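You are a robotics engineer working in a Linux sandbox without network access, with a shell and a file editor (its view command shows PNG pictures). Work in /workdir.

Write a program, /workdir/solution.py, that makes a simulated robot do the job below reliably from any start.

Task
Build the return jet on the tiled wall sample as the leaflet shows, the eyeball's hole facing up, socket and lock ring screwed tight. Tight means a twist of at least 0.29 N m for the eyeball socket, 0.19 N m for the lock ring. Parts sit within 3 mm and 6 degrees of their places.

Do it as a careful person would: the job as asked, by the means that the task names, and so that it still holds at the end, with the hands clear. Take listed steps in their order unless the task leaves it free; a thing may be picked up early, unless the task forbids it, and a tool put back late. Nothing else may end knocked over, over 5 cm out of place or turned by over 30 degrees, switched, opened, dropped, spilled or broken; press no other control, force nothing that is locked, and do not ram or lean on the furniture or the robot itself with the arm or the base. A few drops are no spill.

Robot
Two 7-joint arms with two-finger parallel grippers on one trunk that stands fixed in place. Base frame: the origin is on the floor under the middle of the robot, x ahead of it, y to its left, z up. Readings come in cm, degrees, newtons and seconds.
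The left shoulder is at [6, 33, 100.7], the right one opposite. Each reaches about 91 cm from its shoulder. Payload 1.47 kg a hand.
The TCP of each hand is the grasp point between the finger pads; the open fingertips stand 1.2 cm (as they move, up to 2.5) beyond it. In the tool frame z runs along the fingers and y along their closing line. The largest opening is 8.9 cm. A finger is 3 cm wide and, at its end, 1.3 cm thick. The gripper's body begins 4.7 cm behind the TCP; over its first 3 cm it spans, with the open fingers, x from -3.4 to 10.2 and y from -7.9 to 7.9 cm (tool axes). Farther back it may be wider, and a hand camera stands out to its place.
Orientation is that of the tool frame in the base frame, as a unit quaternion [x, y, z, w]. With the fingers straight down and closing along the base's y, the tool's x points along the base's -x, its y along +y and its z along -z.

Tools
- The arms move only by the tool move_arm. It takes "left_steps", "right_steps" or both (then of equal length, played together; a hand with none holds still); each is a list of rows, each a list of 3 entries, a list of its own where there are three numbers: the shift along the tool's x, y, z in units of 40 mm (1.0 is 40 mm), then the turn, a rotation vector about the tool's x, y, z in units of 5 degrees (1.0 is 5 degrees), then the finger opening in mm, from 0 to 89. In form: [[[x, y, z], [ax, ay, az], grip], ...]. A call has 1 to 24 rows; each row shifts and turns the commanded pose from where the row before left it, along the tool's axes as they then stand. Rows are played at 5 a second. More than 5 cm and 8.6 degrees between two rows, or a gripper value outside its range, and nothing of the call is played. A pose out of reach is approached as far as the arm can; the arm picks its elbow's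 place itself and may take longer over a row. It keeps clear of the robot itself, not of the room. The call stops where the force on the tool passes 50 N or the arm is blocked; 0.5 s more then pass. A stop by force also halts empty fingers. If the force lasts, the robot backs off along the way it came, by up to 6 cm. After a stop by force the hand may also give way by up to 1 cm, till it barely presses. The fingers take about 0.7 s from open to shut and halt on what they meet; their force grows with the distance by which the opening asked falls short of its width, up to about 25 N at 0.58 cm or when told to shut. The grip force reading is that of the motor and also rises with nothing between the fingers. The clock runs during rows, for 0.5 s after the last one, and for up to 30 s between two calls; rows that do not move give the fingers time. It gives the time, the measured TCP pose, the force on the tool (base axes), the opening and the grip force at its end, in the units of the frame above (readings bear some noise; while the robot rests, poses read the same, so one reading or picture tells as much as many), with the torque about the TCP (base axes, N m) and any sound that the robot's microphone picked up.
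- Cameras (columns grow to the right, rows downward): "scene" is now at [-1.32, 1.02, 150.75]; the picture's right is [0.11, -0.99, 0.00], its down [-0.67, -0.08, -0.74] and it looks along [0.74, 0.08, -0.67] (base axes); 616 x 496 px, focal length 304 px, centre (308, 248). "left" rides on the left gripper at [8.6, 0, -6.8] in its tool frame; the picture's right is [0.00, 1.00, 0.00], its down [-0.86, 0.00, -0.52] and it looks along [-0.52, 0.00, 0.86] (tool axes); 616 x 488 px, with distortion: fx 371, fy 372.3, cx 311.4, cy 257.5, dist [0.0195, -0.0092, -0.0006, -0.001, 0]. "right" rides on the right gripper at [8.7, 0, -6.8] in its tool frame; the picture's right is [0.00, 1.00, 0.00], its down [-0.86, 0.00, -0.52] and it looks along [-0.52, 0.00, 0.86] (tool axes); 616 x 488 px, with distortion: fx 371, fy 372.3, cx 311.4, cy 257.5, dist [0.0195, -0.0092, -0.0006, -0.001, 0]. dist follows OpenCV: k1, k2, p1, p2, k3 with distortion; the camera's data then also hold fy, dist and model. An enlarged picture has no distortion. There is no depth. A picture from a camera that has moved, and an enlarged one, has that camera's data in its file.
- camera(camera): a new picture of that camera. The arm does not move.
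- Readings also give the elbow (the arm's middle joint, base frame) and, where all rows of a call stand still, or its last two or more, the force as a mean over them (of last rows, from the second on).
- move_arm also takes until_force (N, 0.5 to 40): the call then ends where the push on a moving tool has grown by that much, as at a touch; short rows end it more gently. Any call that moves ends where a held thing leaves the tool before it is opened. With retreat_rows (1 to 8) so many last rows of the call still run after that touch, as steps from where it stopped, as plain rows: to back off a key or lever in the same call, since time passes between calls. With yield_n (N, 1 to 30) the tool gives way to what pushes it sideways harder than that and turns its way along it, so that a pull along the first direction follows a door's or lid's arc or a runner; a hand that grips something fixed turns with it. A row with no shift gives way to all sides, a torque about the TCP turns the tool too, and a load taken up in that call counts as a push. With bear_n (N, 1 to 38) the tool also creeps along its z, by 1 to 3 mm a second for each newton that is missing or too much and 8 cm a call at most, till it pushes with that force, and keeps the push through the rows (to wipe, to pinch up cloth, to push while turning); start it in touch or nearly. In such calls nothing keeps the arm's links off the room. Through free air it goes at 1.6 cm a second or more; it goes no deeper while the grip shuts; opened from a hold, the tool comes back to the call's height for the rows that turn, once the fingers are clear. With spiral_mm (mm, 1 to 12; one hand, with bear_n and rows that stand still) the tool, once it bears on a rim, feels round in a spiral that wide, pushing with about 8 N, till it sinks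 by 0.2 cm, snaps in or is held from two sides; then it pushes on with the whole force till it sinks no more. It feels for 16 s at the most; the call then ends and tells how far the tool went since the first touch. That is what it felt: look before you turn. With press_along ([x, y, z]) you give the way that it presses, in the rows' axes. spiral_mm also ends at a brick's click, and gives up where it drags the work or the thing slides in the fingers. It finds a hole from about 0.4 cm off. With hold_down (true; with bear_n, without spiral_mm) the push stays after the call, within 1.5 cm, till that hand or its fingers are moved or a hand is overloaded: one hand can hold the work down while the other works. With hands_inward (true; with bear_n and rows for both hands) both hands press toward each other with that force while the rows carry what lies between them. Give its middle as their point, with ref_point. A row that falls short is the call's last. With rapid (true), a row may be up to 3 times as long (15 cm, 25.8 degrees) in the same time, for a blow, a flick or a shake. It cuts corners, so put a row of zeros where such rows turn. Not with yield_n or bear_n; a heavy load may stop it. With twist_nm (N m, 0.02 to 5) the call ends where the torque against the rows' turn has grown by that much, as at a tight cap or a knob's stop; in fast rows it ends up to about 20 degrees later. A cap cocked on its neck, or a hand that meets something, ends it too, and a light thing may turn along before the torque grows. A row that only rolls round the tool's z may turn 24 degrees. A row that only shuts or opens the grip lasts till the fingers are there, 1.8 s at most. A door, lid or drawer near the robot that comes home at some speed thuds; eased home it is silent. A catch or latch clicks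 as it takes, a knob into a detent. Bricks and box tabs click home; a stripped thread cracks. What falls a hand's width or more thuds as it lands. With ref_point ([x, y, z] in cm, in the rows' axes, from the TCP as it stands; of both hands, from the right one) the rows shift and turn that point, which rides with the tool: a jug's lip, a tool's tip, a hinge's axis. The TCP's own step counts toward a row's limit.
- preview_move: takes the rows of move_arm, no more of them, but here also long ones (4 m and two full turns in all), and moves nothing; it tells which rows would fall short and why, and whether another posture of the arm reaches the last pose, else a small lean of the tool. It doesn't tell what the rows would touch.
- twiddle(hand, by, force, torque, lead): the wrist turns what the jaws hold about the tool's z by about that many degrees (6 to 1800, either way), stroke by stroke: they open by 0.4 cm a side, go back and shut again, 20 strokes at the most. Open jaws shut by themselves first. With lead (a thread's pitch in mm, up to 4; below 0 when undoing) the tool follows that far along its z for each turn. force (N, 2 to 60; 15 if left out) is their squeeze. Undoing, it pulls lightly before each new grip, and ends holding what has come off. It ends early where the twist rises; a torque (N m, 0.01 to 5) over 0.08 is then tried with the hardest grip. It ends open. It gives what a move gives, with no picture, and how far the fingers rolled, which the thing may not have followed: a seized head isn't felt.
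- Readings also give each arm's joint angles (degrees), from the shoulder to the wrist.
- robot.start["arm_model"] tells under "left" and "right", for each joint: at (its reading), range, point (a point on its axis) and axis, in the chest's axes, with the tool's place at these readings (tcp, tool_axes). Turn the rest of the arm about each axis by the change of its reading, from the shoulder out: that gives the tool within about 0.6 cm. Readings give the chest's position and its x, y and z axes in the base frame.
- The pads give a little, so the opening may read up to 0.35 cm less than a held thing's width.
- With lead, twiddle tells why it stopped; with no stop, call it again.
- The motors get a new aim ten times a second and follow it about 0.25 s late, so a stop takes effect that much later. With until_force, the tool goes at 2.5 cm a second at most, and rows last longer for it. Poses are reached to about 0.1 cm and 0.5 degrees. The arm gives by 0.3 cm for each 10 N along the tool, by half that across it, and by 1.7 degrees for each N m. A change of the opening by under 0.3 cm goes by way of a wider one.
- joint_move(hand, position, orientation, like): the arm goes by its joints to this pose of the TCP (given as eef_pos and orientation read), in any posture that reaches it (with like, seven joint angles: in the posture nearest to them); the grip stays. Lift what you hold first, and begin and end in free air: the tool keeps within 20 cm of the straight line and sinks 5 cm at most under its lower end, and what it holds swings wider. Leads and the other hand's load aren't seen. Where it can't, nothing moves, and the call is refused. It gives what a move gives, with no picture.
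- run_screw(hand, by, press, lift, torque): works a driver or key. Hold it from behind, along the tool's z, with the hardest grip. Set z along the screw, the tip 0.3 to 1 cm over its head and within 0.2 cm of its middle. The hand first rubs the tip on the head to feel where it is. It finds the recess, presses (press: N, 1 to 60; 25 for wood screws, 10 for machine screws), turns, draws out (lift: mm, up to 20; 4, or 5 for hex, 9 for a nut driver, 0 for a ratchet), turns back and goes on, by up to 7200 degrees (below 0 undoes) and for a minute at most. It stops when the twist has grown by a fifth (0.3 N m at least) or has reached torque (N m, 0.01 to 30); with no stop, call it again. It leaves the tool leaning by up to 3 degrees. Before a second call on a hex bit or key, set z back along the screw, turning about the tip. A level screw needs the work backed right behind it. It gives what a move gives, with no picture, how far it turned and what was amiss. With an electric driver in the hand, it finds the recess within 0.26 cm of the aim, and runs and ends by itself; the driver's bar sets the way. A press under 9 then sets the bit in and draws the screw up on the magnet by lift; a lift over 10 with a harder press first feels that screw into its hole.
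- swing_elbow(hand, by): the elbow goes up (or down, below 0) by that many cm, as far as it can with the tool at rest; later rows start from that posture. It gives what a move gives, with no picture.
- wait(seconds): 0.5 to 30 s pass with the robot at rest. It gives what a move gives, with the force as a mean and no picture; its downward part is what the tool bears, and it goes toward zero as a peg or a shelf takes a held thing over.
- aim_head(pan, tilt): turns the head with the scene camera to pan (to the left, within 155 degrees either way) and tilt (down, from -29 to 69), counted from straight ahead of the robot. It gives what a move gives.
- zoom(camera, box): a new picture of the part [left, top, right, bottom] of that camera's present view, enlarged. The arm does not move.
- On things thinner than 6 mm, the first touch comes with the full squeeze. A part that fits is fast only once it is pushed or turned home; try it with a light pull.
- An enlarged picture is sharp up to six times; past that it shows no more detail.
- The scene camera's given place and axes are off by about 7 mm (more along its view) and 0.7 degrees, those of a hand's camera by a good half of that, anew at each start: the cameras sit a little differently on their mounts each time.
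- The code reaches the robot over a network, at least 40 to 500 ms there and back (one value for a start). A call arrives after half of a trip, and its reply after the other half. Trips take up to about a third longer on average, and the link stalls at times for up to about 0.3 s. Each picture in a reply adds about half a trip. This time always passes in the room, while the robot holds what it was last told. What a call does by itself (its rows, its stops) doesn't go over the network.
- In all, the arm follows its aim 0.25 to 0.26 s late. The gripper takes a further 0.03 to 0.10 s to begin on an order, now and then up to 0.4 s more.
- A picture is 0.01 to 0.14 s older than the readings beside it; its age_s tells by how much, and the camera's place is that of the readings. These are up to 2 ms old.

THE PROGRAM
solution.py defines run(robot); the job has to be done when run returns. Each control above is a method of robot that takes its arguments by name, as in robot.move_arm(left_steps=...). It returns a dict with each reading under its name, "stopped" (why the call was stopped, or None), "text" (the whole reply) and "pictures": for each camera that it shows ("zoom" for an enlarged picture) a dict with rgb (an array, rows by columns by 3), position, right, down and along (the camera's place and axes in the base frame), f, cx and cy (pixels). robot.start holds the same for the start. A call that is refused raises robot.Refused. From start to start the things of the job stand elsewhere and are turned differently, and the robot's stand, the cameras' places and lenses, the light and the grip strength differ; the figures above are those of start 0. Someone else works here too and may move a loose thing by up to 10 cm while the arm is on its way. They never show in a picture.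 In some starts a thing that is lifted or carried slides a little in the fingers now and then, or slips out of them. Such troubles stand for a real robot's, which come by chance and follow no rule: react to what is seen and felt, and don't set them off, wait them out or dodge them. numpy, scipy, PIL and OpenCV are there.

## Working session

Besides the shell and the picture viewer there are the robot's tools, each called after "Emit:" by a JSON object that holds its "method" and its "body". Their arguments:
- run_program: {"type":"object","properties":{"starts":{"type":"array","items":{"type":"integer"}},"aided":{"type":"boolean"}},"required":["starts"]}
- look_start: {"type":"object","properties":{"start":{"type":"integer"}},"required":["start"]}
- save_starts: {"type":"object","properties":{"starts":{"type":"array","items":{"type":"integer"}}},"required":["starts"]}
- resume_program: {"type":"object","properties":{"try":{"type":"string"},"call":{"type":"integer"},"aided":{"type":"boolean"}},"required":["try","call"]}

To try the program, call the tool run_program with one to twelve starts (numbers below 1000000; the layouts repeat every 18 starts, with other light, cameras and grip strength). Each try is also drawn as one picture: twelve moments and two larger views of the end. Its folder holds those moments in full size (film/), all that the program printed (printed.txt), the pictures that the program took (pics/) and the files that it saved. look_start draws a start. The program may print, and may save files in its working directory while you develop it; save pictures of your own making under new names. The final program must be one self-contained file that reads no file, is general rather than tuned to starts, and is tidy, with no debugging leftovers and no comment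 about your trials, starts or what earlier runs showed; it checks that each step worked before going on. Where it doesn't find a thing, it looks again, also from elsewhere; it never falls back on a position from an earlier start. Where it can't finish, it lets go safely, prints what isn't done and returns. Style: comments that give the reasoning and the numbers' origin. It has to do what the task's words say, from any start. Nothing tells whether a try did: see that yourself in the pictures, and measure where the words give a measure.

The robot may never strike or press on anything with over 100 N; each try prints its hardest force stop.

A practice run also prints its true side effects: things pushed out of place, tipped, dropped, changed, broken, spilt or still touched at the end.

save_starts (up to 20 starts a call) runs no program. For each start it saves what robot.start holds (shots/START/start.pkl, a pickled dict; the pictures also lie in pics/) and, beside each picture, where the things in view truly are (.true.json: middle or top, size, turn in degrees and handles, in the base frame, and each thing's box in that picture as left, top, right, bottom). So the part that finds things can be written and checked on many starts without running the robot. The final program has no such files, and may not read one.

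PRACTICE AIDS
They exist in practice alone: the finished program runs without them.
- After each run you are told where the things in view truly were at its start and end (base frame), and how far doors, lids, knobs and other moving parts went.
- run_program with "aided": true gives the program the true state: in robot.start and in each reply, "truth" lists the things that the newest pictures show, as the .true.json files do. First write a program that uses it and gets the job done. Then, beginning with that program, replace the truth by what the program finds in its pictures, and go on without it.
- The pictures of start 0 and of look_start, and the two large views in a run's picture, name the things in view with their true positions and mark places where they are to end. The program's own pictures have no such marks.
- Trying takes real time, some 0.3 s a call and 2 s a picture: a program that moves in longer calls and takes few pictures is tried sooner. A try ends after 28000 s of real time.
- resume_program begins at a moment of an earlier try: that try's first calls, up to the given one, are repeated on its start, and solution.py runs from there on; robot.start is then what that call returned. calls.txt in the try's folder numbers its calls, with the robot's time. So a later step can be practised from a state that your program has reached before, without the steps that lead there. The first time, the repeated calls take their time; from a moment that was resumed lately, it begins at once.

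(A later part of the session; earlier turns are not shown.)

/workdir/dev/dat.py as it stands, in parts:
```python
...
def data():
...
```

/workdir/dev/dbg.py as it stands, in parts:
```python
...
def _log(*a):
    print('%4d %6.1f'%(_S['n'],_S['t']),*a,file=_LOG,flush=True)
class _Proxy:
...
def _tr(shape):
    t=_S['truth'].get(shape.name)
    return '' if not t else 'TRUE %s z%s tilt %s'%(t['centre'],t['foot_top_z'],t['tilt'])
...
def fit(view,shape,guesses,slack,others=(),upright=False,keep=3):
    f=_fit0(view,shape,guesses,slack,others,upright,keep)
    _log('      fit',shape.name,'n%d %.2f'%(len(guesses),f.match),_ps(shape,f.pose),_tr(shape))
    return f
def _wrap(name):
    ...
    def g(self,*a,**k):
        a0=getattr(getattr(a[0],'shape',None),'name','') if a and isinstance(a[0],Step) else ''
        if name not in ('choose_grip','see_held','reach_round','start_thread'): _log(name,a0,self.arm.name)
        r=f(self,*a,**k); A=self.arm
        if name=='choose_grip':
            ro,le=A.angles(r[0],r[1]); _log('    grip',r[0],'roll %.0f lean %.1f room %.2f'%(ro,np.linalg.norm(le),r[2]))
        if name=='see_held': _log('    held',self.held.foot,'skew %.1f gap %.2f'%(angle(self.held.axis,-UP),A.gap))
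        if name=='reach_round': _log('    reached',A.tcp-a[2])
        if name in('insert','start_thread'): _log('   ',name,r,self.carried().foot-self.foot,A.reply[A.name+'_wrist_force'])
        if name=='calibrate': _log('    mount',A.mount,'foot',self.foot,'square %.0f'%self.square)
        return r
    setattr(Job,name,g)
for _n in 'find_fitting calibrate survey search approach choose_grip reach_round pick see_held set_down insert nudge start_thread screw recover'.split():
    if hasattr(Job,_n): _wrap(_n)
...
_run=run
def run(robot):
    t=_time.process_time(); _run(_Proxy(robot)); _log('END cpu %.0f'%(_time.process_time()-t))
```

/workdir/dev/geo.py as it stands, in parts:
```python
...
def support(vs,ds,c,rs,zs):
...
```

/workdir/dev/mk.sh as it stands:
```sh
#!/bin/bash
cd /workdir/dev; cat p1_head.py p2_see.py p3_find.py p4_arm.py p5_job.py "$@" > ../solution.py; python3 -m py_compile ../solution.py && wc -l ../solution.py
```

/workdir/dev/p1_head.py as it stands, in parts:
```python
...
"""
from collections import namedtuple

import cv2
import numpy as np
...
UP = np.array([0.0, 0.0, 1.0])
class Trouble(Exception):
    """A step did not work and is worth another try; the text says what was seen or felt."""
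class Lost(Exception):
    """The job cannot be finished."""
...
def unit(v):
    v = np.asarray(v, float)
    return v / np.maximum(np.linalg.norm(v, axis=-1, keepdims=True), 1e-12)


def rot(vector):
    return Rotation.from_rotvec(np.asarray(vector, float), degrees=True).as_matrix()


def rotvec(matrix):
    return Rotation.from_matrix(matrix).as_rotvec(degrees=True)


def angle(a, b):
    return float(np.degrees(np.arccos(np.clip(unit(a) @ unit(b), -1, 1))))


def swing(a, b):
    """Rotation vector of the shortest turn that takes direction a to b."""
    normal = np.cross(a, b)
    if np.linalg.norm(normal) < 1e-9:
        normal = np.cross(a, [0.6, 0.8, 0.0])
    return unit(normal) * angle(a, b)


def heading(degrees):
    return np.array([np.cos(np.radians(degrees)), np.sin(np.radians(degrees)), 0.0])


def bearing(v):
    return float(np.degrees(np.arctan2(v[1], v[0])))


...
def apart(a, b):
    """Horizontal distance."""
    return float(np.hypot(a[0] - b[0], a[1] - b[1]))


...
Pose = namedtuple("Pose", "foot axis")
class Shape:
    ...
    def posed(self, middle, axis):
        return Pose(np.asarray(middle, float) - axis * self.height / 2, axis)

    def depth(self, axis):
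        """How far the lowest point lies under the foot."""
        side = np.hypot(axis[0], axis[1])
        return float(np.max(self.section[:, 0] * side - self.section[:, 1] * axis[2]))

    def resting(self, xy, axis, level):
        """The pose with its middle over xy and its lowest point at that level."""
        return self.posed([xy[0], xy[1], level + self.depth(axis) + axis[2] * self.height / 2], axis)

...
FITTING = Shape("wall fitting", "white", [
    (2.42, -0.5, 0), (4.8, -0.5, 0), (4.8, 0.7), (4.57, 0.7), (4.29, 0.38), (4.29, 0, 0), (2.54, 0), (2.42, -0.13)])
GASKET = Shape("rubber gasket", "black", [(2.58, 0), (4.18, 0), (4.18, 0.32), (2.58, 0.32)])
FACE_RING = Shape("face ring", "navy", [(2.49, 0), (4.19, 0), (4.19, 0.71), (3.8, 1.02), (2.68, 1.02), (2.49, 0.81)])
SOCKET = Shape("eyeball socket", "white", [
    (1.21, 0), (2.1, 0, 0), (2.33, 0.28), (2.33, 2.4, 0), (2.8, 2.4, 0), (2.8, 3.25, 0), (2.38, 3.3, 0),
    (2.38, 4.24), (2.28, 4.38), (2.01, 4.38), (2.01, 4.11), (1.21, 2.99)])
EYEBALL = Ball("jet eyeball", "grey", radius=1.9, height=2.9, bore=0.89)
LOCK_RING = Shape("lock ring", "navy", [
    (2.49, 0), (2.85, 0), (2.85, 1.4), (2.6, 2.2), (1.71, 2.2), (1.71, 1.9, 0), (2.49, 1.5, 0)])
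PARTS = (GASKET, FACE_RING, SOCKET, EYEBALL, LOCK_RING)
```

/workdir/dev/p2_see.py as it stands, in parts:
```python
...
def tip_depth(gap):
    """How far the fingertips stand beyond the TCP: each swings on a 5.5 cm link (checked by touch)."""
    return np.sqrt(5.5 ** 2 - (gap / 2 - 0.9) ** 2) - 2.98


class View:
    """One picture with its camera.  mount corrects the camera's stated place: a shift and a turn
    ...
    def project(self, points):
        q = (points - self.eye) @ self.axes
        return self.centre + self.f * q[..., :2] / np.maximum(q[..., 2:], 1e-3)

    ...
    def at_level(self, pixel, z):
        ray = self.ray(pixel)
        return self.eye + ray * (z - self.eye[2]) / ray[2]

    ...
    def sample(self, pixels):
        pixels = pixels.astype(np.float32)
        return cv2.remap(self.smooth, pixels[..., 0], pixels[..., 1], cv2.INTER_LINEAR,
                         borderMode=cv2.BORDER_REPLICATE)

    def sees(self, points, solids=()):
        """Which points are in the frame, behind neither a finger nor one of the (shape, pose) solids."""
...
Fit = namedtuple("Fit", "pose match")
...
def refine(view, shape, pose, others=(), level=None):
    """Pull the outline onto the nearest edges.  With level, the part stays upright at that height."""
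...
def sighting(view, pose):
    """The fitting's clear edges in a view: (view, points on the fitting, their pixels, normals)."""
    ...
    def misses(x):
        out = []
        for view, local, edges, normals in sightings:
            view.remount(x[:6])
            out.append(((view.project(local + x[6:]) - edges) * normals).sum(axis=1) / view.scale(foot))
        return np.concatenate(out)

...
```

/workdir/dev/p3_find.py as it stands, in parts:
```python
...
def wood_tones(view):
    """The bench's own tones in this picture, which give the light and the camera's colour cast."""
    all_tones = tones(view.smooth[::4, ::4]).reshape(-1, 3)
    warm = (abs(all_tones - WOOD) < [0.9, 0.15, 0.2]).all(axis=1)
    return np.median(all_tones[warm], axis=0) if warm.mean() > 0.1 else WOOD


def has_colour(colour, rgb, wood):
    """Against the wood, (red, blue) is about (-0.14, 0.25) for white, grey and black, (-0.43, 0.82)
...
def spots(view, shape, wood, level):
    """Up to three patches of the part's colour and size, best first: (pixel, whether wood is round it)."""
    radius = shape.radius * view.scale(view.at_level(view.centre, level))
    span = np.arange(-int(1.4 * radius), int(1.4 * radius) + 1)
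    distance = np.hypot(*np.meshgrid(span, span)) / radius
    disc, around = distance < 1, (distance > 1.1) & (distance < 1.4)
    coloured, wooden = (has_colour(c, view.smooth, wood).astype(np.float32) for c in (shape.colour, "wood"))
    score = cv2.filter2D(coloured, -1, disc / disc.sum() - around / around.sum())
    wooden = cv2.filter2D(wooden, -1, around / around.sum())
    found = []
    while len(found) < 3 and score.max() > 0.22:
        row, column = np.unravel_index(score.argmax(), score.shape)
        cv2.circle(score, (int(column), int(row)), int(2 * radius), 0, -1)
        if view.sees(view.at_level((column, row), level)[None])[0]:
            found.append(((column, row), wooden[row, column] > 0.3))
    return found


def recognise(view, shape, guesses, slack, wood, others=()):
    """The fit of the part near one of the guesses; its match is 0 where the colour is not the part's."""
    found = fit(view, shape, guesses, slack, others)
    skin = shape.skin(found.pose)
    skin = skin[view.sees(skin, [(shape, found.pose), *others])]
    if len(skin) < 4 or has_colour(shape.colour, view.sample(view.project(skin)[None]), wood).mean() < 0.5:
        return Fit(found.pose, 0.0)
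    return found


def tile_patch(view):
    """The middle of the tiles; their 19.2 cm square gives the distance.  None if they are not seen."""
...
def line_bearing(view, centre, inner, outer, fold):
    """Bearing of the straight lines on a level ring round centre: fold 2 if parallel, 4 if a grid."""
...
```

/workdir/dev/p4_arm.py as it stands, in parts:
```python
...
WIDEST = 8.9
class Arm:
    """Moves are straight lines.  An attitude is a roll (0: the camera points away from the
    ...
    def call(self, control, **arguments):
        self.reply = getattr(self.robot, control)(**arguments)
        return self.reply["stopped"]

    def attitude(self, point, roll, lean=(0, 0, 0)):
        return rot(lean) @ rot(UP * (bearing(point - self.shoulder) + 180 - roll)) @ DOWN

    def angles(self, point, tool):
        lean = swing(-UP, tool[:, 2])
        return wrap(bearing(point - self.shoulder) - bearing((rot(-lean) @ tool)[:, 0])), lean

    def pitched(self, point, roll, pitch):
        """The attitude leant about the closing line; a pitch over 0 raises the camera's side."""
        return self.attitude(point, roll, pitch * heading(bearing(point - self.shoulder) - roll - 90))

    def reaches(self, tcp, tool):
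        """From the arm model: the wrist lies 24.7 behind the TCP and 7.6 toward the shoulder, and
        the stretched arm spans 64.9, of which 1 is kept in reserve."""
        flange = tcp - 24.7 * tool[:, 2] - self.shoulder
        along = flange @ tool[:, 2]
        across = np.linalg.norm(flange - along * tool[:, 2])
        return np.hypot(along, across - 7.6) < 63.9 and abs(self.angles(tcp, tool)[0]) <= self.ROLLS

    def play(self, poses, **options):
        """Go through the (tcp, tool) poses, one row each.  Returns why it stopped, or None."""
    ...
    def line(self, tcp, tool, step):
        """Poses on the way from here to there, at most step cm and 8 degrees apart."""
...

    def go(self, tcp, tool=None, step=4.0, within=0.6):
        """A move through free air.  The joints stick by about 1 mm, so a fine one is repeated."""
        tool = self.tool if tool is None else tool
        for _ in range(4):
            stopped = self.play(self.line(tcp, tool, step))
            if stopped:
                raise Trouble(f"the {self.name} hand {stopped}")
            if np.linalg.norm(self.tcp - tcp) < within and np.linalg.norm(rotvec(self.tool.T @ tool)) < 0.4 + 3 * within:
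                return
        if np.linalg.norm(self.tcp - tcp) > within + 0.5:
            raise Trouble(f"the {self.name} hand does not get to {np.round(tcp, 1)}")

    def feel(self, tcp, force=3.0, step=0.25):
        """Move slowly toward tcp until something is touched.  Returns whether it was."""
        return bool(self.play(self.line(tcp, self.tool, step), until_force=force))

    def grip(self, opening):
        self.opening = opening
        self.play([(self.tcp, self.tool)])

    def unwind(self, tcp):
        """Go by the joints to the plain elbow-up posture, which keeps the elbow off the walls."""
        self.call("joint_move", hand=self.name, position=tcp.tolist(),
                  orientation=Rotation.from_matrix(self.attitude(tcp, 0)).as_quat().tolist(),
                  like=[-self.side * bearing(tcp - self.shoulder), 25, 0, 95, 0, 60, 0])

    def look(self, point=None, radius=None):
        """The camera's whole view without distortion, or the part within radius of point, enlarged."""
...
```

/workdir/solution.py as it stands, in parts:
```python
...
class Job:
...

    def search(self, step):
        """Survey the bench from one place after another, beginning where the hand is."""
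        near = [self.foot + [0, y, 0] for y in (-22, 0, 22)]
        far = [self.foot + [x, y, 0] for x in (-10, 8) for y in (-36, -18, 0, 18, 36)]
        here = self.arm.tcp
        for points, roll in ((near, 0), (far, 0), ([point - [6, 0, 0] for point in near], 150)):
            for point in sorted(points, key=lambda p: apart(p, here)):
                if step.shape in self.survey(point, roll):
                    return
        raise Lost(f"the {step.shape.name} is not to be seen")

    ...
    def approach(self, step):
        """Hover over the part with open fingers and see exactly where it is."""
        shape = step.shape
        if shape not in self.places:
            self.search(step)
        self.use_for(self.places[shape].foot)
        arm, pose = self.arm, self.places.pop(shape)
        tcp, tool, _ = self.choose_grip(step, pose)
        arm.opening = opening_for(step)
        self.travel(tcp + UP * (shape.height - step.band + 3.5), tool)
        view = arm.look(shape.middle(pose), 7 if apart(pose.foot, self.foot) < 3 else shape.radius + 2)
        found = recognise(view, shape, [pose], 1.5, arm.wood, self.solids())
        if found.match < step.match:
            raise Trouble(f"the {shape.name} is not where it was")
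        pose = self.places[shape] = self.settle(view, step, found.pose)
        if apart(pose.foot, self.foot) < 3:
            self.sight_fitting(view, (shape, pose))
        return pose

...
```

```bash
cd /workdir/dev && python3 - <<'E'
s=open('p1_head.py').read()
s=s.replace('''    def resting(self, xy, axis, level):''','''    def lowest(self, pose):
        return pose.foot[2] - self.depth(pose.axis)

    def highest(self, pose):
        return pose.foot[2] + self.depth(-pose.axis)

    def resting(self, xy, axis, level):''')
open('p1_head.py','w').write(s)
s=open('p3_find.py').read()
s=s.replace('Up to three patches','Up to four patches').replace('len(found) < 3 and','len(found) < 4 and')
s=s.replace('''def recognise(view, shape, guesses, slack, wood, others=()):
    """The fit of the part near one of the guesses; its match is 0 where the colour is not the part's."""
    found = fit(view, shape, guesses, slack, others)
    skin = shape.skin(found.pose)
    skin = skin[view.sees(skin, [(shape, found.pose), *others])]
    if len(skin) < 4 or has_colour(shape.colour, view.sample(view.project(skin)[None]), wood).mean() < 0.5:
        return Fit(found.pose, 0.0)
    return found
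''','''def recognise(view, shape, rounds, slack, wood, others, enough):
    """The best fit that has the part's colour.  Each round is a list of guesses; the later,
    less likely ones are tried only while the match is not enough, and have to do clearly better."""
    best = Fit(None, 0.0)
    for guesses in rounds:
        found = fit(view, shape, guesses, slack, others)
        skin = shape.skin(found.pose)
        skin = skin[view.sees(skin, [(shape, found.pose), *others])]
        if (found.match > best.match + 0.04 and len(skin) > 3
                and has_colour(shape.colour, view.sample(view.project(skin)[None]), wood).mean() > 0.5):
            best = found
        if best.match > enough:
            break
    # The gasket and the eyeball are alike at both ends.
    if best.match and shape in (GASKET, EYEBALL) and best.pose.axis[2] < 0:
        return Fit(shape.posed(shape.middle(best.pose), -best.pose.axis), best.match)
    return best


def leanings(axis, *tilts):
    """The axis leant by each of the tilts, every 30 degrees round."""
    frame = rot(swing(UP, axis))
    return [frame @ rot(heading(way) * tilt) @ UP for tilt in tilts for way in range(0, 360, 30)]
''')
open('p3_find.py','w').write(s)
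s=open('p4_arm.py').read()
s=s.replace('''        self.reply = getattr(self.robot, control)(**arguments)
        return''','''        try:
            self.reply = getattr(self.robot, control)(**arguments)
        except self.robot.Refused as refusal:
            raise Trouble(f"{control} is refused: {refusal}") from refusal
        return''')
s=s.replace('''    def reaches(self, tcp, tool):
        """From the arm model: the wrist lies 24.7 behind the TCP and 7.6 toward the shoulder, and
        the stretched arm spans 64.9, of which 1 is kept in reserve."""
        flange = tcp - 24.7 * tool[:, 2] - self.shoulder
        along = flange @ tool[:, 2]
        across = np.linalg.norm(flange - along * tool[:, 2])
        return np.hypot(along, across - 7.6) < 63.9 and abs(self.angles(tcp, tool)[0]) <= self.ROLLS
''','''    def wrist(self, tcp, tool):
        """From the arm model: the wrist lies 24.7 behind the TCP and 7.6 toward the shoulder."""
        back = self.shoulder - tcp
        return tcp - 24.7 * tool[:, 2] + 7.6 * unit(back - tool[:, 2] * (back @ tool[:, 2]))

    def reaches(self, tcp, tool):
        """The stretched arm spans 64.9 from shoulder to wrist, of which 1 is kept in reserve."""
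        return (np.linalg.norm(self.wrist(tcp, tool) - self.shoulder) < 63.9
                and abs(self.angles(tcp, tool)[0]) <= self.ROLLS)
''')
s=s.replace('''    def go(self, tcp, tool=None, step=4.0, within=0.6):
        """A move through free air.  The joints stick by about 1 mm, so a fine one is repeated."""
        tool = self.tool if tool is None else tool
        for _ in range(4):
            stopped = self.play(self.line(tcp, tool, step))
            if stopped:
                raise Trouble(f"the {self.name} hand {stopped}")
''','''    def go(self, tcp, tool=None, step=4.0, within=0.6, wary=False):
        """A move through free air; a wary one is slow and ends at a touch of 8 N.
        The joints stick by about 1 mm, so a fine move is repeated."""
        tool = self.tool if tool is None else tool
        for _ in range(4):
            stopped = self.play(self.line(tcp, tool, step), **({"until_force": 8} if wary else {}))
            if stopped:
                raise Trouble("a move " + stopped.split(";")[0])
''')
open('p4_arm.py','w').write(s)
E
cat > p5_job.py <<'E'


# ---------------------------------------------------------------- the job

# Levels over the floor of the fitting's recess, measured in pictures and by touch.
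BENCH, RAILS, TILES, RIM = -4.3, -2.6, -0.3, 0.7

# seat: the level of the part's foot when fitted; lands: its level where it meets its thread.
# band: the height over the foot at which it is gripped; bite: how far past that the fingertips go.
# match: the least share of its outline that must be seen; other things reach 0.1 less at most.
# lead: the thread's pitch in mm.  twists: N m to tighten with, the first about half as much
# again as is asked; the later ones, still over it, are for pads that slip.
Step = namedtuple("Step", "shape seat lands band bite match lead twists")
STEPS = (Step(GASKET, 0.0, 0.0, 0.16, 0.42, 0.48, 0, ()),
         Step(FACE_RING, 0.37, 0.37, 0.35, 0.3, 0.6, 0, ()),
         Step(SOCKET, -0.9, -0.2, 2.85, 0.35, 0.62, 2.5, (0.45, 0.38, 0.33)),
         Step(EYEBALL, 2.22, 2.22, 1.45, 0.5, 0.72, 0, ()),
         Step(LOCK_RING, 2.63, 3.1, 0.7, 0.4, 0.6, 2.0, (0.34, 0.28, 0.23)))
ROUNDS = 16     # of looking and acting, for one part; without trouble it takes two to four


def hand_points(opening):
    """Points on the fingertips and on the rest of the hand in tool axes, from the gripper's data."""
    def box(xs, ys, zs):
        spans = [np.linspace(a, b, int(abs(b - a) / 1.2) + 2) for a, b in (xs, ys, zs)]
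        points = np.stack(np.meshgrid(*spans), axis=-1).reshape(-1, 3)
        return np.vstack([points, points * [1, -1, 1]])

    tip, inner = tip_depth(opening), opening / 2
    fingers = box((-1.5, 1.5), (inner, inner + 1.3), (tip - 2.5, tip))
    links = box((-1.5, 1.5), (inner, inner + 3.4), (-4.7, tip - 2.5))
    body = box((-3.4, 10.2), (0, 7.9), (-7.7, -4.7))
    flange = box((-5, 5), (0, 5), (-12, -10))
    return fingers, np.vstack([links, body, flange])


def opening_for(step):
    return min(2 * step.shape.radius + 1.4, WIDEST)


def headroom(step, pose):
    """How far the fingertips rise from their grip to the top of the part."""
    return step.shape.highest(pose) - (pose.foot + pose.axis * step.band)[2] + step.bite


class Job:
    """Each round looks at where the part really is and then does what that calls for, so a part
    that was moved, slid or fell is dealt with like any other."""

    def __init__(self, robot):
        self.robot = robot
        self.arms = [Arm(robot, "right"), Arm(robot, "left")]
        self.arm = self.arms[0]     # the one at work; the other is parked
        self.foot = None            # of the fitting
        self.square = 0.0           # bearing of the sample's edges
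        self.rest = None            # middle of the gasket's rest and bearing of its rails
        self.places = {}            # shape: pose, of the loose parts as last seen
        self.fitted = {}            # shape: level, of the parts that are in place
        self.held = None            # pose in tool axes of the part in the hand
        self.misses = []            # where the part in question was expected and not seen

    # ------------------------------------------------------------ getting about

    def solids(self, but=None):
        """The fitting and what is in it, as (shape, pose)."""
        return [(shape, Pose(self.foot + UP * level, UP))
                for shape, level in {FITTING: 0.0, **self.fitted}.items() if shape is not but]

    def off_sample(self, points):
        """How far the points lie outside the 20.8 cm square of the sample, seen from above."""
        return abs((points - self.foot) @ rot(UP * self.square))[..., :2].max(axis=-1) - 10.4

    def room(self, tcp, tool, step, pose):
        """The least distance from the open hand to the things round the part.
        The fingertips may come down to whatever the part lies on."""
        fingers, rest = (points @ tool.T + tcp for points in hand_points(opening_for(step)))
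        points = np.vstack([fingers, rest, self.arm.wrist(tcp, tool) - UP * 7])
        floor = self.foot[2]
        # Each thing is its outline from above, as distances outside it, and its top.
        things = [(self.foot[0] - 19 - points[:, 0], floor + BENCH), (self.off_sample(points), floor + TILES)]
        for shape, place in [*self.solids(), *self.places.items()]:
            if shape is not step.shape:
                radius = shape.radius if abs(place.axis[2]) > 0.9 else np.hypot(shape.radius, shape.height / 2)
                things.append((np.hypot(*(points - shape.middle(place)).T[:2]) - radius, shape.highest(place)))
        if self.rest is not None:
            things.append((np.hypot(*(points - self.rest[0]).T[:2]) - 7.1, floor + RAILS))
        gaps = [np.maximum(aside, points[:, 2] - top)[len(fingers) * (top < step.shape.lowest(pose) + 0.3):].min()
                for aside, top in things]
        # The leaflet stands behind the sample and the parts, at times closely, and leans back.
        leaflet = max(self.foot[0] + 16, pose.foot[0] + step.shape.radius + 2.5) + (points[:, 2] - floor - BENCH) / 4
        return min(*gaps, (leaflet - points[:, 0]).min())

    def travel(self, tcp, tool):
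        """Take the hand there over the top of everything, turning it well in front of the leaflet."""
        arm = self.arm
        if apart(arm.tcp, tcp) > 3 or np.linalg.norm(rotvec(arm.tool.T @ tool)) > 15:
            # The jet stands 5.1 high; a leant hand's farthest corner hangs lower than its fingers.
            lean = np.radians(max(angle(-UP, arm.tool[:, 2]), angle(-UP, tool[:, 2])))
            high = self.foot[2] + 6.5 + max(2.5, 12.9 * np.sin(lean) - 4.7 * np.cos(lean))
            start = arm.tcp, arm.tool
            for (end, attitude), limit in ((start, np.inf), (start, 3), ((tcp, tool), 3), ((tcp, tool), np.inf)):
                point = np.array([min(end[0], self.foot[0] + limit), end[1], max(end[2], high)])
                attitude = arm.attitude(point, *arm.angles(end, attitude))
                if np.linalg.norm(point - arm.tcp) > 1 or np.linalg.norm(rotvec(arm.tool.T @ attitude)) > 15:
                    arm.go(point, attitude)
        arm.go(tcp, tool, step=2.0)

    def park(self):
        self.travel(self.arm.home, self.arm.attitude(self.arm.home, 0))

    def use(self, arm):
        if arm is not self.arm:
            self.park()
            self.arm = arm

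    def use_for(self, point):
        """Change hands if the point lies well over on the other hand's side."""
        if point[1] * self.arm.side < -7:
            self.use(next(arm for arm in self.arms if arm is not self.arm))

    # ------------------------------------------------------------ finding the fitting

    def likely_places(self):
        """Where the fitting may be: where it was, then wherever the head camera sees the tiles."""
        if self.foot is not None:
            yield self.foot
            self.park()
        for pan, tilt in ((0, 45), (25, 45), (-25, 45), (0, 25), (0, 65)):
            self.robot.aim_head(pan=pan, tilt=tilt)
            tiles = tile_patch(View(self.robot.camera(camera="scene")["pictures"]["scene"]))
            if tiles is not None:
                yield tiles + UP * 2

    def find_fitting(self):
        arm, known = self.arm, self.foot is not None
        for place in self.likely_places():
            tcp = place + UP * 17
            (self.travel if known else arm.go)(tcp, arm.pitched(tcp, 0, 20))
            view = arm.look(place, 12)
            # The head camera's height is good to about 3 cm.
            levels = [self.foot[2]] if known else place[2] + np.arange(-3.5, 3.6, 0.7)
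            guesses = [Pose(np.array([*place[:2], z]), UP) for z in levels]
            found = fit(view, FITTING, guesses, 10, upright=arm.mount.any())
            if found.match > (0.35 if arm.mount.any() else 0.55):
                self.foot = found.pose.foot
                self.square = line_bearing(view, self.foot + UP * TILES, 5.8, 9, 4)
                return
        raise Trouble("the wall fitting is not to be seen")

    def calibrate(self):
        """Work out how this hand's camera sits, from the empty fitting seen four ways and touched."""
        arm, sightings = self.arm, []

        def sight(slack):
            view = arm.look(self.foot, 6.5)
            found = fit(view, FITTING, [Pose(self.foot + UP * z, UP) for z in (-0.6, 0, 0.6)], slack)
            if found.match < 0.5:
                raise Trouble("the wall fitting is not where it was")
            sightings.append(sighting(view, found.pose))

        for height, roll, pitch in ((13, 0, 25), (9, -100, 0), (9, 80, 0)):
            self.travel(self.foot + UP * height, arm.pitched(self.foot, roll, pitch))
            sight(2.0)
        arm.mount, self.foot, _ = calibrate(sightings, self.foot, felt=False)
        arm.go(self.foot + UP * 5, arm.attitude(self.foot, 0))
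        arm.go(self.foot + UP * 3.2, within=0.15, wary=True)
        sight(0.6)
        # The open fingertips just span the fitting's rim.
        if not arm.feel(self.foot + UP * 1.0, step=0.12):
            raise Trouble("the rim of the wall fitting is not felt")
        felt = np.array([*self.foot[:2], arm.tcp[2] - tip_depth(arm.gap) - RIM])
        arm.mount, self.foot, error = calibrate(sightings, felt, felt=True)
        if error > 0.06:
            arm.mount = np.zeros(6)
            raise Trouble("the views of the wall fitting do not agree")

    def sight_fitting(self, view, part):
        """Bring the fitting's place up to date from a view in which the (shape, pose) part covers some of it."""
        found = fit(view, FITTING, [Pose(self.foot, UP)], 0.6, [*self.solids(but=FITTING), part], upright=True)
        if found.match < 0.4:
            raise Trouble("the wall fitting is not where it was")
        self.foot = found.pose.foot

    # ------------------------------------------------------------ finding the parts

    def supports(self, step, point):
        """The heights at which the part's lowest point may lie there."""
        if apart(point, self.foot) < 4.5:
            levels = step.lands, step.lands + 1.2
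        elif self.off_sample(point) < 0:
            levels = TILES,
        else:
            levels = (BENCH, RAILS) if step.shape is GASKET else (BENCH,)
        return [self.foot[2] + level for level in levels]

    def settle(self, view, step, pose):
        """Away from the fitting, a part that is close to lying flat does, which fixes its place better."""
        if angle(pose.axis, UP) < 4 and apart(pose.foot, self.foot) > 4.5:
            for z in self.supports(step, pose.foot):
                if abs(pose.foot[2] - z) < 0.5:
                    flat = Pose(view.at_level(view.project(pose.foot), z), UP)
                    return refine(view, step.shape, flat, self.solids(), z).pose
        return pose

    def identify(self, step, wide, pixel):
        """Enlarge the view round that pixel and see whether the part is there, upright or not."""
        arm, shape = self.arm, step.shape
        levels = self.supports(step, wide.at_level(pixel, self.foot[2] + shape.height / 2))
        under = [(wide.at_level(pixel, z + shape.height / 2), z) for z in levels]
        view = arm.look(under[-1][0], shape.radius + 2.5)
        rounds = ([shape.resting(xy, axis, z) for xy, z in under for axis in axes]
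                  for axes in ([UP], [-UP, *leanings(UP, 20, 45, 90)]))
        found = recognise(view, shape, rounds, 2.0, arm.wood, self.solids(), step.match + 0.15)
        if found.match < step.match or sum(apart(miss, found.pose.foot) < 1 for miss in self.misses) > 1:
            return False
        pose = self.places[shape] = self.settle(view, step, found.pose)
        if shape is GASKET and abs(pose.foot[2] - self.foot[2] - RAILS) < 0.01:
            self.rest = pose.foot, line_bearing(view, pose.foot, 0, 2.2, 2)
        return True

    def survey(self, point, steps):
        """Look straight down on the bench round the point and note where those parts are.
        The fingers cover the near third of the view, so the hand stands back from the point."""
        self.use_for(point)
        arm = self.arm
        tcp = np.array([point[0] - 7, point[1], self.foot[2] + 24])
        self.travel(tcp, arm.pitched(tcp, 0, 33))
        wide = arm.look()
        arm.wood = wood_tones(wide)
        for step in steps:
            level = self.foot[2] + BENCH + step.shape.height / 2
            # The leaflet's drawings have neither wood nor tiles round them.
            pixels = [pixel for pixel, on_wood in spots(wide, step.shape, arm.wood, level)
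                      if on_wood or self.off_sample(wide.at_level(pixel, self.foot[2])) < 2]
            # What has dropped into the fitting does not stand out by its colour.
            if apart(point, self.foot) < 12:
                pixels.append(wide.project(self.foot + UP * (step.lands + step.shape.height / 2)))
            any(self.identify(step, wide, pixel) for pixel in pixels)

    def search(self, step):
        """Survey the bench from one place after another, beginning where the hand is."""
        here = np.array([np.clip(self.arm.tcp[0], self.foot[0] - 10, self.foot[0] + 12), self.arm.tcp[1], 0])
        grid = [self.foot + [x, y, 0] for x in (-10, 0, 12) for y in (-32, -16, 0, 16, 32)]
        for point in [here, *sorted(grid, key=lambda p: apart(p, here))]:
            self.survey(point, [step])
            if step.shape in self.places:
                return
        raise Lost(f"the {step.shape.name} is not to be seen")

    # ------------------------------------------------------------ taking a part

    def on_rails(self, pose):
        return self.rest is not None and np.linalg.norm(pose.foot - self.rest[0]) < 1.2

    def grip_at(self, step, pose, tool):
        """The TCP that puts the pads on the part's band.  A leant finger has one corner lower,
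        so it takes the part nearer to that corner, which may come within 0.05 of the support."""
        sine = abs(tool[2, 0])
        aside = max(1.5 - 0.18 / max(sine, 1e-6), 0) * np.sign(tool[2, 0]) * tool[:, 0]
        tip = pose.foot + pose.axis * step.band + tool[:, 2] * step.bite + aside
        if not self.on_rails(pose):
            tip[2] = max(tip[2], step.shape.lowest(pose) + 0.05 + 1.5 * sine)
        return tip - tool[:, 2] * tip_depth(2 * step.shape.radius)

    def choose_grip(self, step, pose):
        """(TCP, tool, room) of the grip that has room round the hand and is most nearly along the part's axis."""
        arm, grips = self.arm, []
        for roll, pitch in product([arm.roll, *range(-150, 151, 10)], range(0, 61, 10)):
            tool = arm.pitched(pose.foot, roll, pitch)
            closing = tool[:, 1] - pose.axis * (tool[:, 1] @ pose.axis)
            # The gasket overhangs its rails at the sides only.
            if angle(tool[:, 1], closing) > 8 or self.on_rails(pose) and abs(tool[:, 1] @ heading(self.rest[1])) > 0.2:
                continue
            tool = rot(swing(tool[:, 1], closing)) @ tool
            tcp = self.grip_at(step, pose, tool)
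            if arm.reaches(tcp, tool):
                room = self.room(tcp, tool, step, pose)
                skew = angle(-tool[:, 2], UP if step.shape is EYEBALL else pose.axis)
                # A skew grip may need a second one, so it is worth a few mm of room to avoid it.
                cost = skew + 10 * (skew > 3) + 0.02 * (abs(roll - arm.roll) + abs(roll)) - 40 * min(room, 1.2)
                grips.append((cost, tcp, tool, room))
        if not grips:
            raise Lost(f"the {step.shape.name} is out of reach")
        return min(grips, key=lambda grip: grip[0])[1:]

    def approach(self, step):
        """Hover over the part with open fingers and see exactly where it is."""
        shape = step.shape
        if shape not in self.places:
            self.search(step)
        self.use_for(self.places[shape].foot)
        arm, pose = self.arm, self.places.pop(shape)
        tcp, tool, _ = self.choose_grip(step, pose)
        arm.opening = opening_for(step)
        self.travel(tcp + UP * (headroom(step, pose) + 3), tool)
        middle = shape.middle(pose)
        view = arm.look(middle, 7 if apart(middle, self.foot) < 3 else shape.radius + 2)
        rounds = ([shape.posed(middle, axis) for axis in axes]
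                  for axes in ([pose.axis], [-pose.axis, *leanings(pose.axis, 12, 25, 45, 65, 90)]))
        found = recognise(view, shape, rounds, 1.5, arm.wood, self.solids(), step.match + 0.15)
        if found.match < step.match:
            self.misses.append(pose.foot)
            raise Trouble(f"the {shape.name} is not where it was")
        pose = self.places[shape] = self.settle(view, step, found.pose)
        if apart(shape.middle(pose), self.foot) < 3:
            self.sight_fitting(view, (shape, pose))
        return pose

    def reach_round(self, step, pose, tcp, tool):
        """Bring the open fingers down either side of the part."""
        arm, clear = self.arm, headroom(step, pose)
        self.travel(tcp + UP * (clear + 3), tool)
        arm.go(tcp + UP * (clear + 0.4), tool, within=0.1, wary=True)
        if arm.feel(tcp) and arm.tcp[2] > tcp[2] + 0.3:
            raise Trouble(f"a finger comes down on something at the {step.shape.name}")

    def grasp(self, step, pose):
        arm = self.arm
        arm.grip(0)
        del self.places[step.shape]
        if not self.has_width_of(step):
            raise Trouble(f"the fingers close to {arm.gap} cm on the {step.shape.name}")
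        self.held = Pose((pose.foot - arm.tcp) @ arm.tool, pose.axis @ arm.tool)
        self.misses.clear()

    def has_width_of(self, step):
        """The pads give by up to 0.35 cm, and the flutes are about 0.1 deep."""
        return -0.5 < self.arm.gap - 2 * step.shape.radius < 0.3

    def pick(self, step, pose):
        arm, shape = self.arm, step.shape
        tcp, tool, room = self.choose_grip(step, pose)
        if room < -0.5:
            raise Trouble(f"there is no room to take the {shape.name}")
        self.reach_round(step, pose, tcp, tool)
        self.grasp(step, pose)
        arm.go(arm.tcp + UP * max(self.foot[2] + RIM + 1 - shape.lowest(pose), 2.5), wary=True)
        self.see_held(step)

    # ------------------------------------------------------------ carrying and placing

    def carried(self):
        return Pose(self.arm.tcp + self.arm.tool @ self.held.foot, self.arm.tool @ self.held.axis)

    def see_held(self, step, view=None):
        """Measure how the part sits in the fingers now.  It can slide, and swivel between the pads."""
        arm, shape, last = self.arm, step.shape, self.carried()
        view = view or arm.look(shape.middle(last), shape.radius + 2)
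        found = fit(view, shape, [last], 1.0)
        if found.match < step.match + 0.15:
            swivelled = [shape.posed(shape.middle(last) + arm.tool[:, 2] * out, rot(arm.tool[:, 1] * by) @ last.axis)
                         for by in range(-45, 46, 9) for out in (0, 0.6)]
            found = max(found, fit(view, shape, swivelled, 1.5), key=lambda f: f.match)
        if found.match < step.match - 0.1:
            raise Trouble(f"the {shape.name} is not seen in the hand")
        self.held = Pose((found.pose.foot - arm.tcp) @ arm.tool, found.pose.axis @ arm.tool)

    def holding(self, step, level, roll):
        """(TCP, tool) that hold the part upright over the fitting with its foot at that level.
        The eyeball goes in whichever way it is held and is set upright afterwards."""
        tool = self.arm.attitude(self.foot, roll)
        if step.shape is not EYEBALL:
            tool = tool @ rot(swing(self.held.axis, -UP))
        return self.foot + UP * (level + step.shape.height / 2) - tool @ step.shape.middle(self.held), tool

    def carry(self, step, point):
        """Take the part over that point.  It stays low, so that it would not fall far, and rises
        only to pass the fitting, 9.5 cm from whose axis the fingers and any part are clear of it."""
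        arm, shape = self.arm, step.shape
        middle = shape.middle(self.carried())
        out = (middle - self.foot) * [1, 1, 0]
        gate = self.foot + unit(out) * min(np.linalg.norm(out), 9.5)
        top = max(solid.highest(pose) for solid, pose in self.solids())
        high = middle[2] + max(top + 1.3 - shape.lowest(self.carried()), 0)
        for xy, z in ((gate, middle[2]), (gate, high), (point, high)):
            target = np.array([*xy[:2], z])
            if np.linalg.norm(target - shape.middle(self.carried())) > 0.5:
                tool = arm.attitude(target, *arm.angles(arm.tcp, arm.tool))
                arm.go(target - tool @ shape.middle(self.held), tool, step=1.5)

    def let_go(self, step, pose):
        self.arm.grip(opening_for(step))
        self.held, self.places[step.shape] = None, pose

    def set_down(self, step):
        """Put the part on a corner of the tiles, as near to upright as the hand can turn it,
        to take it again more squarely."""
        arm, shape, ways = self.arm, step.shape, []
        corners = [self.foot + 9.5 * heading(self.square + 45 + 90 * k) + UP * TILES for k in range(4)]
        corners = sorted(corners, key=lambda corner: apart(corner, arm.shoulder))[:2]
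        self.carry(step, corners[0])
        self.see_held(step)
        for (rank, corner), roll, pitch in product(enumerate(corners), range(-150, 151, 30), range(-65, 66, 5)):
            tool = arm.pitched(corner, roll, pitch)
            pose = shape.resting(corner, tool @ self.held.axis, corner[2])
            cost = angle(pose.axis, UP) + 5 * rank + 0.02 * abs(roll - arm.roll)
            ways.append((cost, pose.foot - tool @ self.held.foot, tool, pose))
        for _, tcp, tool, pose in sorted(ways, key=lambda way: way[0]):
            if arm.reaches(tcp, tool) and self.room(tcp, tool, step, pose) > 0.8:
                self.travel(tcp + UP * 2.5, tool)
                arm.feel(tcp - UP * 0.8)
                self.let_go(step, shape.resting(shape.middle(pose), UP, shape.lowest(pose)))
                return
        raise Trouble(f"there is no room to put the {shape.name} down")

    def roll_to_insert(self, step):
        """A roll at which the hand can hold the part upright on its seat, or None.  A part to be
        screwed has to be along the wrist's axis, and the wrist is wound back for one long turn."""
        if step.lead:
            return -150 if angle(self.held.axis, -UP) < 3.5 else None
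        level = max(step.lands, RIM) + 0.5
        for roll in sorted([self.arm.roll, *range(-150, 151, 15)], key=lambda r: abs(r - self.arm.roll)):
            tcp, tool = self.holding(step, level, roll)
            if self.arm.reaches(tcp, tool) and self.room(tcp, tool, step, Pose(self.foot + UP * level, UP)) > -0.1:
                return roll
        return None

    def insert(self, step):
        """Line the part up over its seat by sight, lower it till it touches, and let go."""
        arm, shape = self.arm, step.shape
        # The rings are wider than the recess lets the fingers go; they drop the last few mm.
        touch = max(step.lands, RIM + step.bite - step.band)
        self.carry(step, self.foot)
        for _ in range(6):
            roll = self.roll_to_insert(step)
            if roll is None:
                return
            arm.go(*self.holding(step, touch + 3, roll), step=1.5, within=0.15)
            view = arm.look(self.foot + UP * (touch + 2), 7)
            self.see_held(step, view)
            self.sight_fitting(view, (shape, self.carried()))
            tcp, tool = self.holding(step, touch + 0.8, roll)
            if apart(tcp, arm.tcp) > 0.4 or np.linalg.norm(rotvec(arm.tool.T @ tool)) > 3:
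                continue
            arm.go(tcp, tool, within=0.07, wary=True)
            before = self.held
            self.see_held(step)
            if np.linalg.norm(shape.middle(self.held) - shape.middle(before)) > 0.2 or angle(self.held.axis, before.axis) > 3:
                continue
            arm.feel(self.holding(step, step.lands - 0.5, roll)[0], force=4, step=0.15)
            if step.lead:
                if self.carried().foot[2] > self.foot[2] + step.lands + 0.25:
                    continue
                self.start_thread()
            self.let_go(step, shape.posed(self.foot + UP * (step.lands + shape.height / 2), self.carried().axis))
            return
        raise Trouble(f"the {shape.name} does not line up with its seat")

    def nudge(self, pose):
        """Push a ring that hangs on the rim to the middle, with an open finger level with the rim."""
        arm, inward = self.arm, unit((self.foot - pose.foot) * [1, 1, 0])
        roll = (bearing(self.foot - arm.shoulder) - bearing(inward)) % 180 - 90
        tcp = np.array([*pose.foot[:2], self.foot[2] + RIM + 0.15 + tip_depth(WIDEST)])
        self.travel(tcp + UP * 3, arm.attitude(self.foot, roll))
        arm.feel(tcp)
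        arm.feel(np.array([*(self.foot + inward * (WIDEST / 2 - GASKET.radius))[:2], arm.tcp[2]]), force=5, step=0.1)

    def wipe_upright(self, pose):
        """Roll the eyeball in its socket by stroking its top with the fingertips.  Once its flat
        lies against them it turns no farther, so the stroke may be a little too long."""
        arm, gap = self.arm, 1.0
        middle = EYEBALL.middle(pose)
        stroke = min(np.radians(angle(pose.axis, UP)) * EYEBALL.radius + 0.3, 1.4) * unit(pose.axis * [-1, -1, 0])
        tcp = np.array([*(middle - stroke / 2)[:2], EYEBALL.highest(pose) + tip_depth(gap)])
        arm.grip(gap)
        self.travel(tcp + UP * 1.0, arm.attitude(tcp, arm.roll))
        if not arm.feel(tcp - UP * 0.6, step=0.1):
            raise Trouble("the eyeball is not felt")
        arm.play(arm.line(arm.tcp + stroke, arm.tool, 0.07), bear_n=3)
        arm.go(arm.tcp + UP * 1.5, step=0.5)
        self.places[EYEBALL] = EYEBALL.posed(middle, UP)

    # ------------------------------------------------------------ screwing

    def start_thread(self):
        """Turn the held part 300 degrees clockwise about its own axis while bearing on it lightly."""
        arm, turns = self.arm, [rot(-UP * by) for by in np.linspace(0, 150, 20)[1:]]
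        for _ in range(2):
            foot = self.carried().foot
            if arm.play([(foot + turn @ (arm.tcp - foot), turn @ arm.tool) for turn in turns], bear_n=5, twist_nm=0.2):
                break

    def twiddle(self, step, by, torque):
        """Returns whether the torque was reached, and how far the fingers rolled."""
        arm = self.arm
        stopped = arm.call("twiddle", hand=arm.name, by=by, force=12, torque=torque, lead=step.lead)
        arm.opening = min(arm.gap, WIDEST)
        return "torque asked" in (stopped or ""), abs(arm.reply["fingers rolled"])

    def screw(self, step, pose):
        """Run the part down its thread and tighten it.  Returns whether it is tight."""
        arm, level = self.arm, pose.foot[2] - self.foot[2]
        pose = Pose(self.foot + UP * level, UP)
        caught = level < step.lands - 0.07
        tool = arm.attitude(self.foot, -60 if caught else -150)
        tcp = self.grip_at(step, pose, tool)
        self.reach_round(step, pose, tcp, tool)
        arm.go(tcp, tool, within=0.07)
        if not caught:
            self.grasp(step, pose)
            self.start_thread()
            self.let_go(step, pose)
            return False
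        self.places[step.shape] = Pose(self.foot + UP * step.seat, UP)
        if not self.twiddle(step, max(level - step.seat, 0) * 3600 / step.lead + 200, 0.1)[0]:
            return False
        # The last 30 degrees take up the twist.  It is tight when it twice takes the torque
        # without turning.  Short strokes, since slipping pads would drag the loose sample round.
        for torque in step.twists:
            firm = 0
            for _ in range(4):
                reached, rolled = self.twiddle(step, 50, torque)
                if not reached:
                    break
                firm += rolled < 8
                if firm == 2:
                    return True
        return False

    # ------------------------------------------------------------ the whole

    def recover(self, step):
        """After trouble: open an empty hand, and make sure of the fitting's place."""
        if not self.has_width_of(step):
            self.held = None
        if self.held is None:
            self.arm.grip(max(opening_for(step), min(self.arm.gap, WIDEST)))
            self.places.pop(step.shape, None)
        here = self.arm.tcp
        self.find_fitting()
        if self.held is None:
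            self.search(step, here)

    def install(self, step):
        shape, tight, troubled = step.shape, False, False
        for _ in range(ROUNDS):
            try:
                if troubled:
                    self.recover(step)
                    troubled = False
                if self.held is None:
                    pose = self.approach(step)
                    middle = shape.middle(pose) - self.foot
                    off, level, tilt = np.hypot(*middle[:2]), middle[2] - shape.height / 2, angle(pose.axis, UP)
                    seated = off < 0.25 and abs(level - step.seat) < 0.2
                    if seated and tilt < (2 if shape is EYEBALL else 3.5) and (tight or not step.lead):
                        del self.places[shape]
                        self.fitted[shape] = step.seat
                        return
                    if seated and shape is EYEBALL:
                        self.wipe_upright(pose)
                    elif step.lead and off < 0.25 and tilt < 3.5 and level < step.lands + 0.2:
                        tight = self.screw(step, pose)
                    elif shape in (GASKET, FACE_RING) and off < 1.5 and tilt < 20:
                        self.nudge(pose)
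                    else:
                        self.pick(step, pose)
                if self.held is not None and self.roll_to_insert(step) is not None:
                    self.insert(step)
                if self.held is not None:
                    self.set_down(step)
            except Trouble as trouble:
                print(f"Looking again: {trouble}.")
                troubled = True
        raise Lost(f"the {shape.name} would not go in")

    def prepare(self, arm):
        for _ in range(4):
            try:
                self.use(arm)
                self.find_fitting()
                self.calibrate()
                self.survey(self.foot + [0, 22 * arm.side, 0], [s for s in STEPS if s.shape not in self.places])
                return
            except Trouble as trouble:
                print(f"Looking again: {trouble}.")
        raise Lost(f"the {arm.name} hand cannot make out the wall fitting")

    def build(self):
        for arm in self.arms:
            arm.go(np.array([*arm.tcp[:2], max(arm.tcp[2], arm.home[2] + 2)]))
            arm.unwind(arm.home)
        for arm in self.arms:
            self.prepare(arm)
        for step in STEPS:
            self.install(step)
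            print(f"The {step.shape.name} is in place.")
        self.park()


def run(robot):
    job = Job(robot)
    try:
        job.build()
    except (Trouble, Lost) as trouble:
        print("Not done:", trouble)
E
python3 - <<'E'
s=open('p5_job.py').read()
s=s.replace('''    def search(self, step):
        """Survey the bench from one place after another, beginning where the hand is."""
        here = np.array([np.clip(self.arm.tcp[0], self.foot[0] - 10, self.foot[0] + 12), self.arm.tcp[1], 0])
''','''    def search(self, step, near):
        """Survey the bench from one place after another, beginning near that point."""
        here = np.array([np.clip(near[0], self.foot[0] - 10, self.foot[0] + 12), near[1], 0])
''').replace("            self.search(step)\n","            self.search(step, self.arm.tcp)\n")
open('p5_job.py','w').write(s)
s=open('p1_head.py').read()
s=s.replace("from collections import namedtuple\n","from collections import namedtuple\nfrom itertools import product\n")
open('p1_head.py','w').write(s)
s=open('dbg.py').read()
s=s.replace("""        if name in('insert','start_thread'): _log('   ',name,r,self.carried().foot-self.foot,A.reply[A.name+'_wrist_force'])""","""        if name=='start_thread': _log('   ',name,self.carried().foot-self.foot,A.reply[A.name+'_wrist_force'])""")
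s=s.replace("nudge start_thread","nudge wipe_upright start_thread")
s=s.replace("""def run(robot):
    t=_time.process_time(); _run(_Proxy(robot)); _log('END cpu %.0f'%(_time.process_time()-t))""","""_lg=Job.let_go
def _let(self,step,pose): _log('    letgo',step.shape.middle(self.carried())-self.foot-UP*step.shape.height/2); _lg(self,step,pose)
Job.let_go=_let
def run(robot):
    t=_time.process_time(); P=_Proxy(robot); _run(P); P.aim_head(pan=0,tilt=45); P.camera(camera='scene')
    _log('FINAL',' | '.join(_tr(p)[5:] for p in PARTS)); _log('END cpu %.0f'%(_time.process_time()-t))""")
open('dbg.py','w').write(s)
E
./mk.sh dbg.py
```

```text
1277 ../solution.py
```

Emit:
{"method": "run_program", "body": {"starts": [2,7], "aided": true}}

```text
start 2: the program ran to its end; ended at 541 s after 438 calls; force stops 0; side effects: none; picture: runs/022_start2/film.png
truly, at the start (base frame, cm): rubber gasket middle [58.7, 25.7, 75.9], turned -96.0 degrees; face ring middle [73.8, 25.9, 74.5], turned -121.0 degrees; jet eyeball middle [70.1, -22.0, 75.4], turned -99.0 degrees; eyeball socket middle [61.9, -23.1, 76.2], turned -113.0 degrees; lock ring middle [81.6, -22.0, 75.1], turned -84.0 degrees; scaled impeller middle [57.0, 82.0, 77.5], turned -90.0 degrees; tiled wall sample middle [65.5, 0.0, 76.5], turned -90.0 degrees; scrap tray middle [70.5, 78.0, 75.7], turned -90.0 degrees
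truly, at the end (base frame, cm): face ring middle [65.5, 0.1, 79.2], turned -144.0 degrees; jet eyeball middle [70.1, -22.0, 75.4], turned -99.0 degrees; eyeball socket middle [58.4, -6.4, 80.7], turned 6.0 degrees; lock ring middle [81.6, -22.0, 75.1], turned -84.0 degrees; gasket rest middle [58.7, 25.7, 74.8], turned -96.0 degrees; tiled wall sample middle [65.5, 0.0, 76.5], turned -90.0 degrees
The rubber gasket is in place.
The face ring is in place.
Looking again: a move stopped in row 7 (right hand): the held thing left the tool.
Looking again: the eyeball socket is not where it was.
Looking again: the eyeball socket is not where it was.
Looking again: the eyeball socket is not where it was.
Looking again: a move stopped in row 5 (right hand): the arm was blocked (forearm on something outside).
Looking again: a move stopped in row 8 (right hand): the arm was blocked (forearm on something outside).
Looking again: a move stopped in row 6 (right hand): the arm was blocked.
Not done: the eyeball socket is not to be seen

start 7: the program ran to its end; ended at 568 s after 226 calls; force stops 0; side effects: none; picture: runs/022_start7/film.png
truly, at the start (base frame, cm): rubber gasket middle [58.6, 20.0, 75.9], turned -114.0 degrees; face ring middle [71.1, 24.8, 74.5], turned -86.0 degrees; jet eyeball middle [73.0, -15.7, 75.4], turned -84.0 degrees; eyeball socket middle [57.8, -22.1, 76.2], turned -103.0 degrees; lock ring middle [74.2, -24.5, 75.1], turned -125.0 degrees; gasket rest middle [58.6, 20.0, 74.8], turned -114.0 degrees; tiled wall sample middle [65.5, 0.0, 76.5], turned -90.0 degrees
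truly, at the end (base frame, cm): rubber gasket middle [65.3, -0.1, 78.5], turned -129.0 degrees; face ring middle [65.5, -0.1, 79.2], turned -101.0 degrees; jet eyeball middle [65.4, 0.0, 81.9], turned -71.0 degrees; eyeball socket middle [65.4, 0.0, 79.6], turned 49.0 degrees; lock ring middle [65.4, 0.0, 82.0], turned 98.0 degrees; gasket rest middle [58.5, 20.0, 74.8], turned -114.0 degrees
The rubber gasket is in place.
Looking again: the face ring is not where it was.
The face ring is in place.
The eyeball socket is in place.
The jet eyeball is in place.
The lock ring is in place.
```

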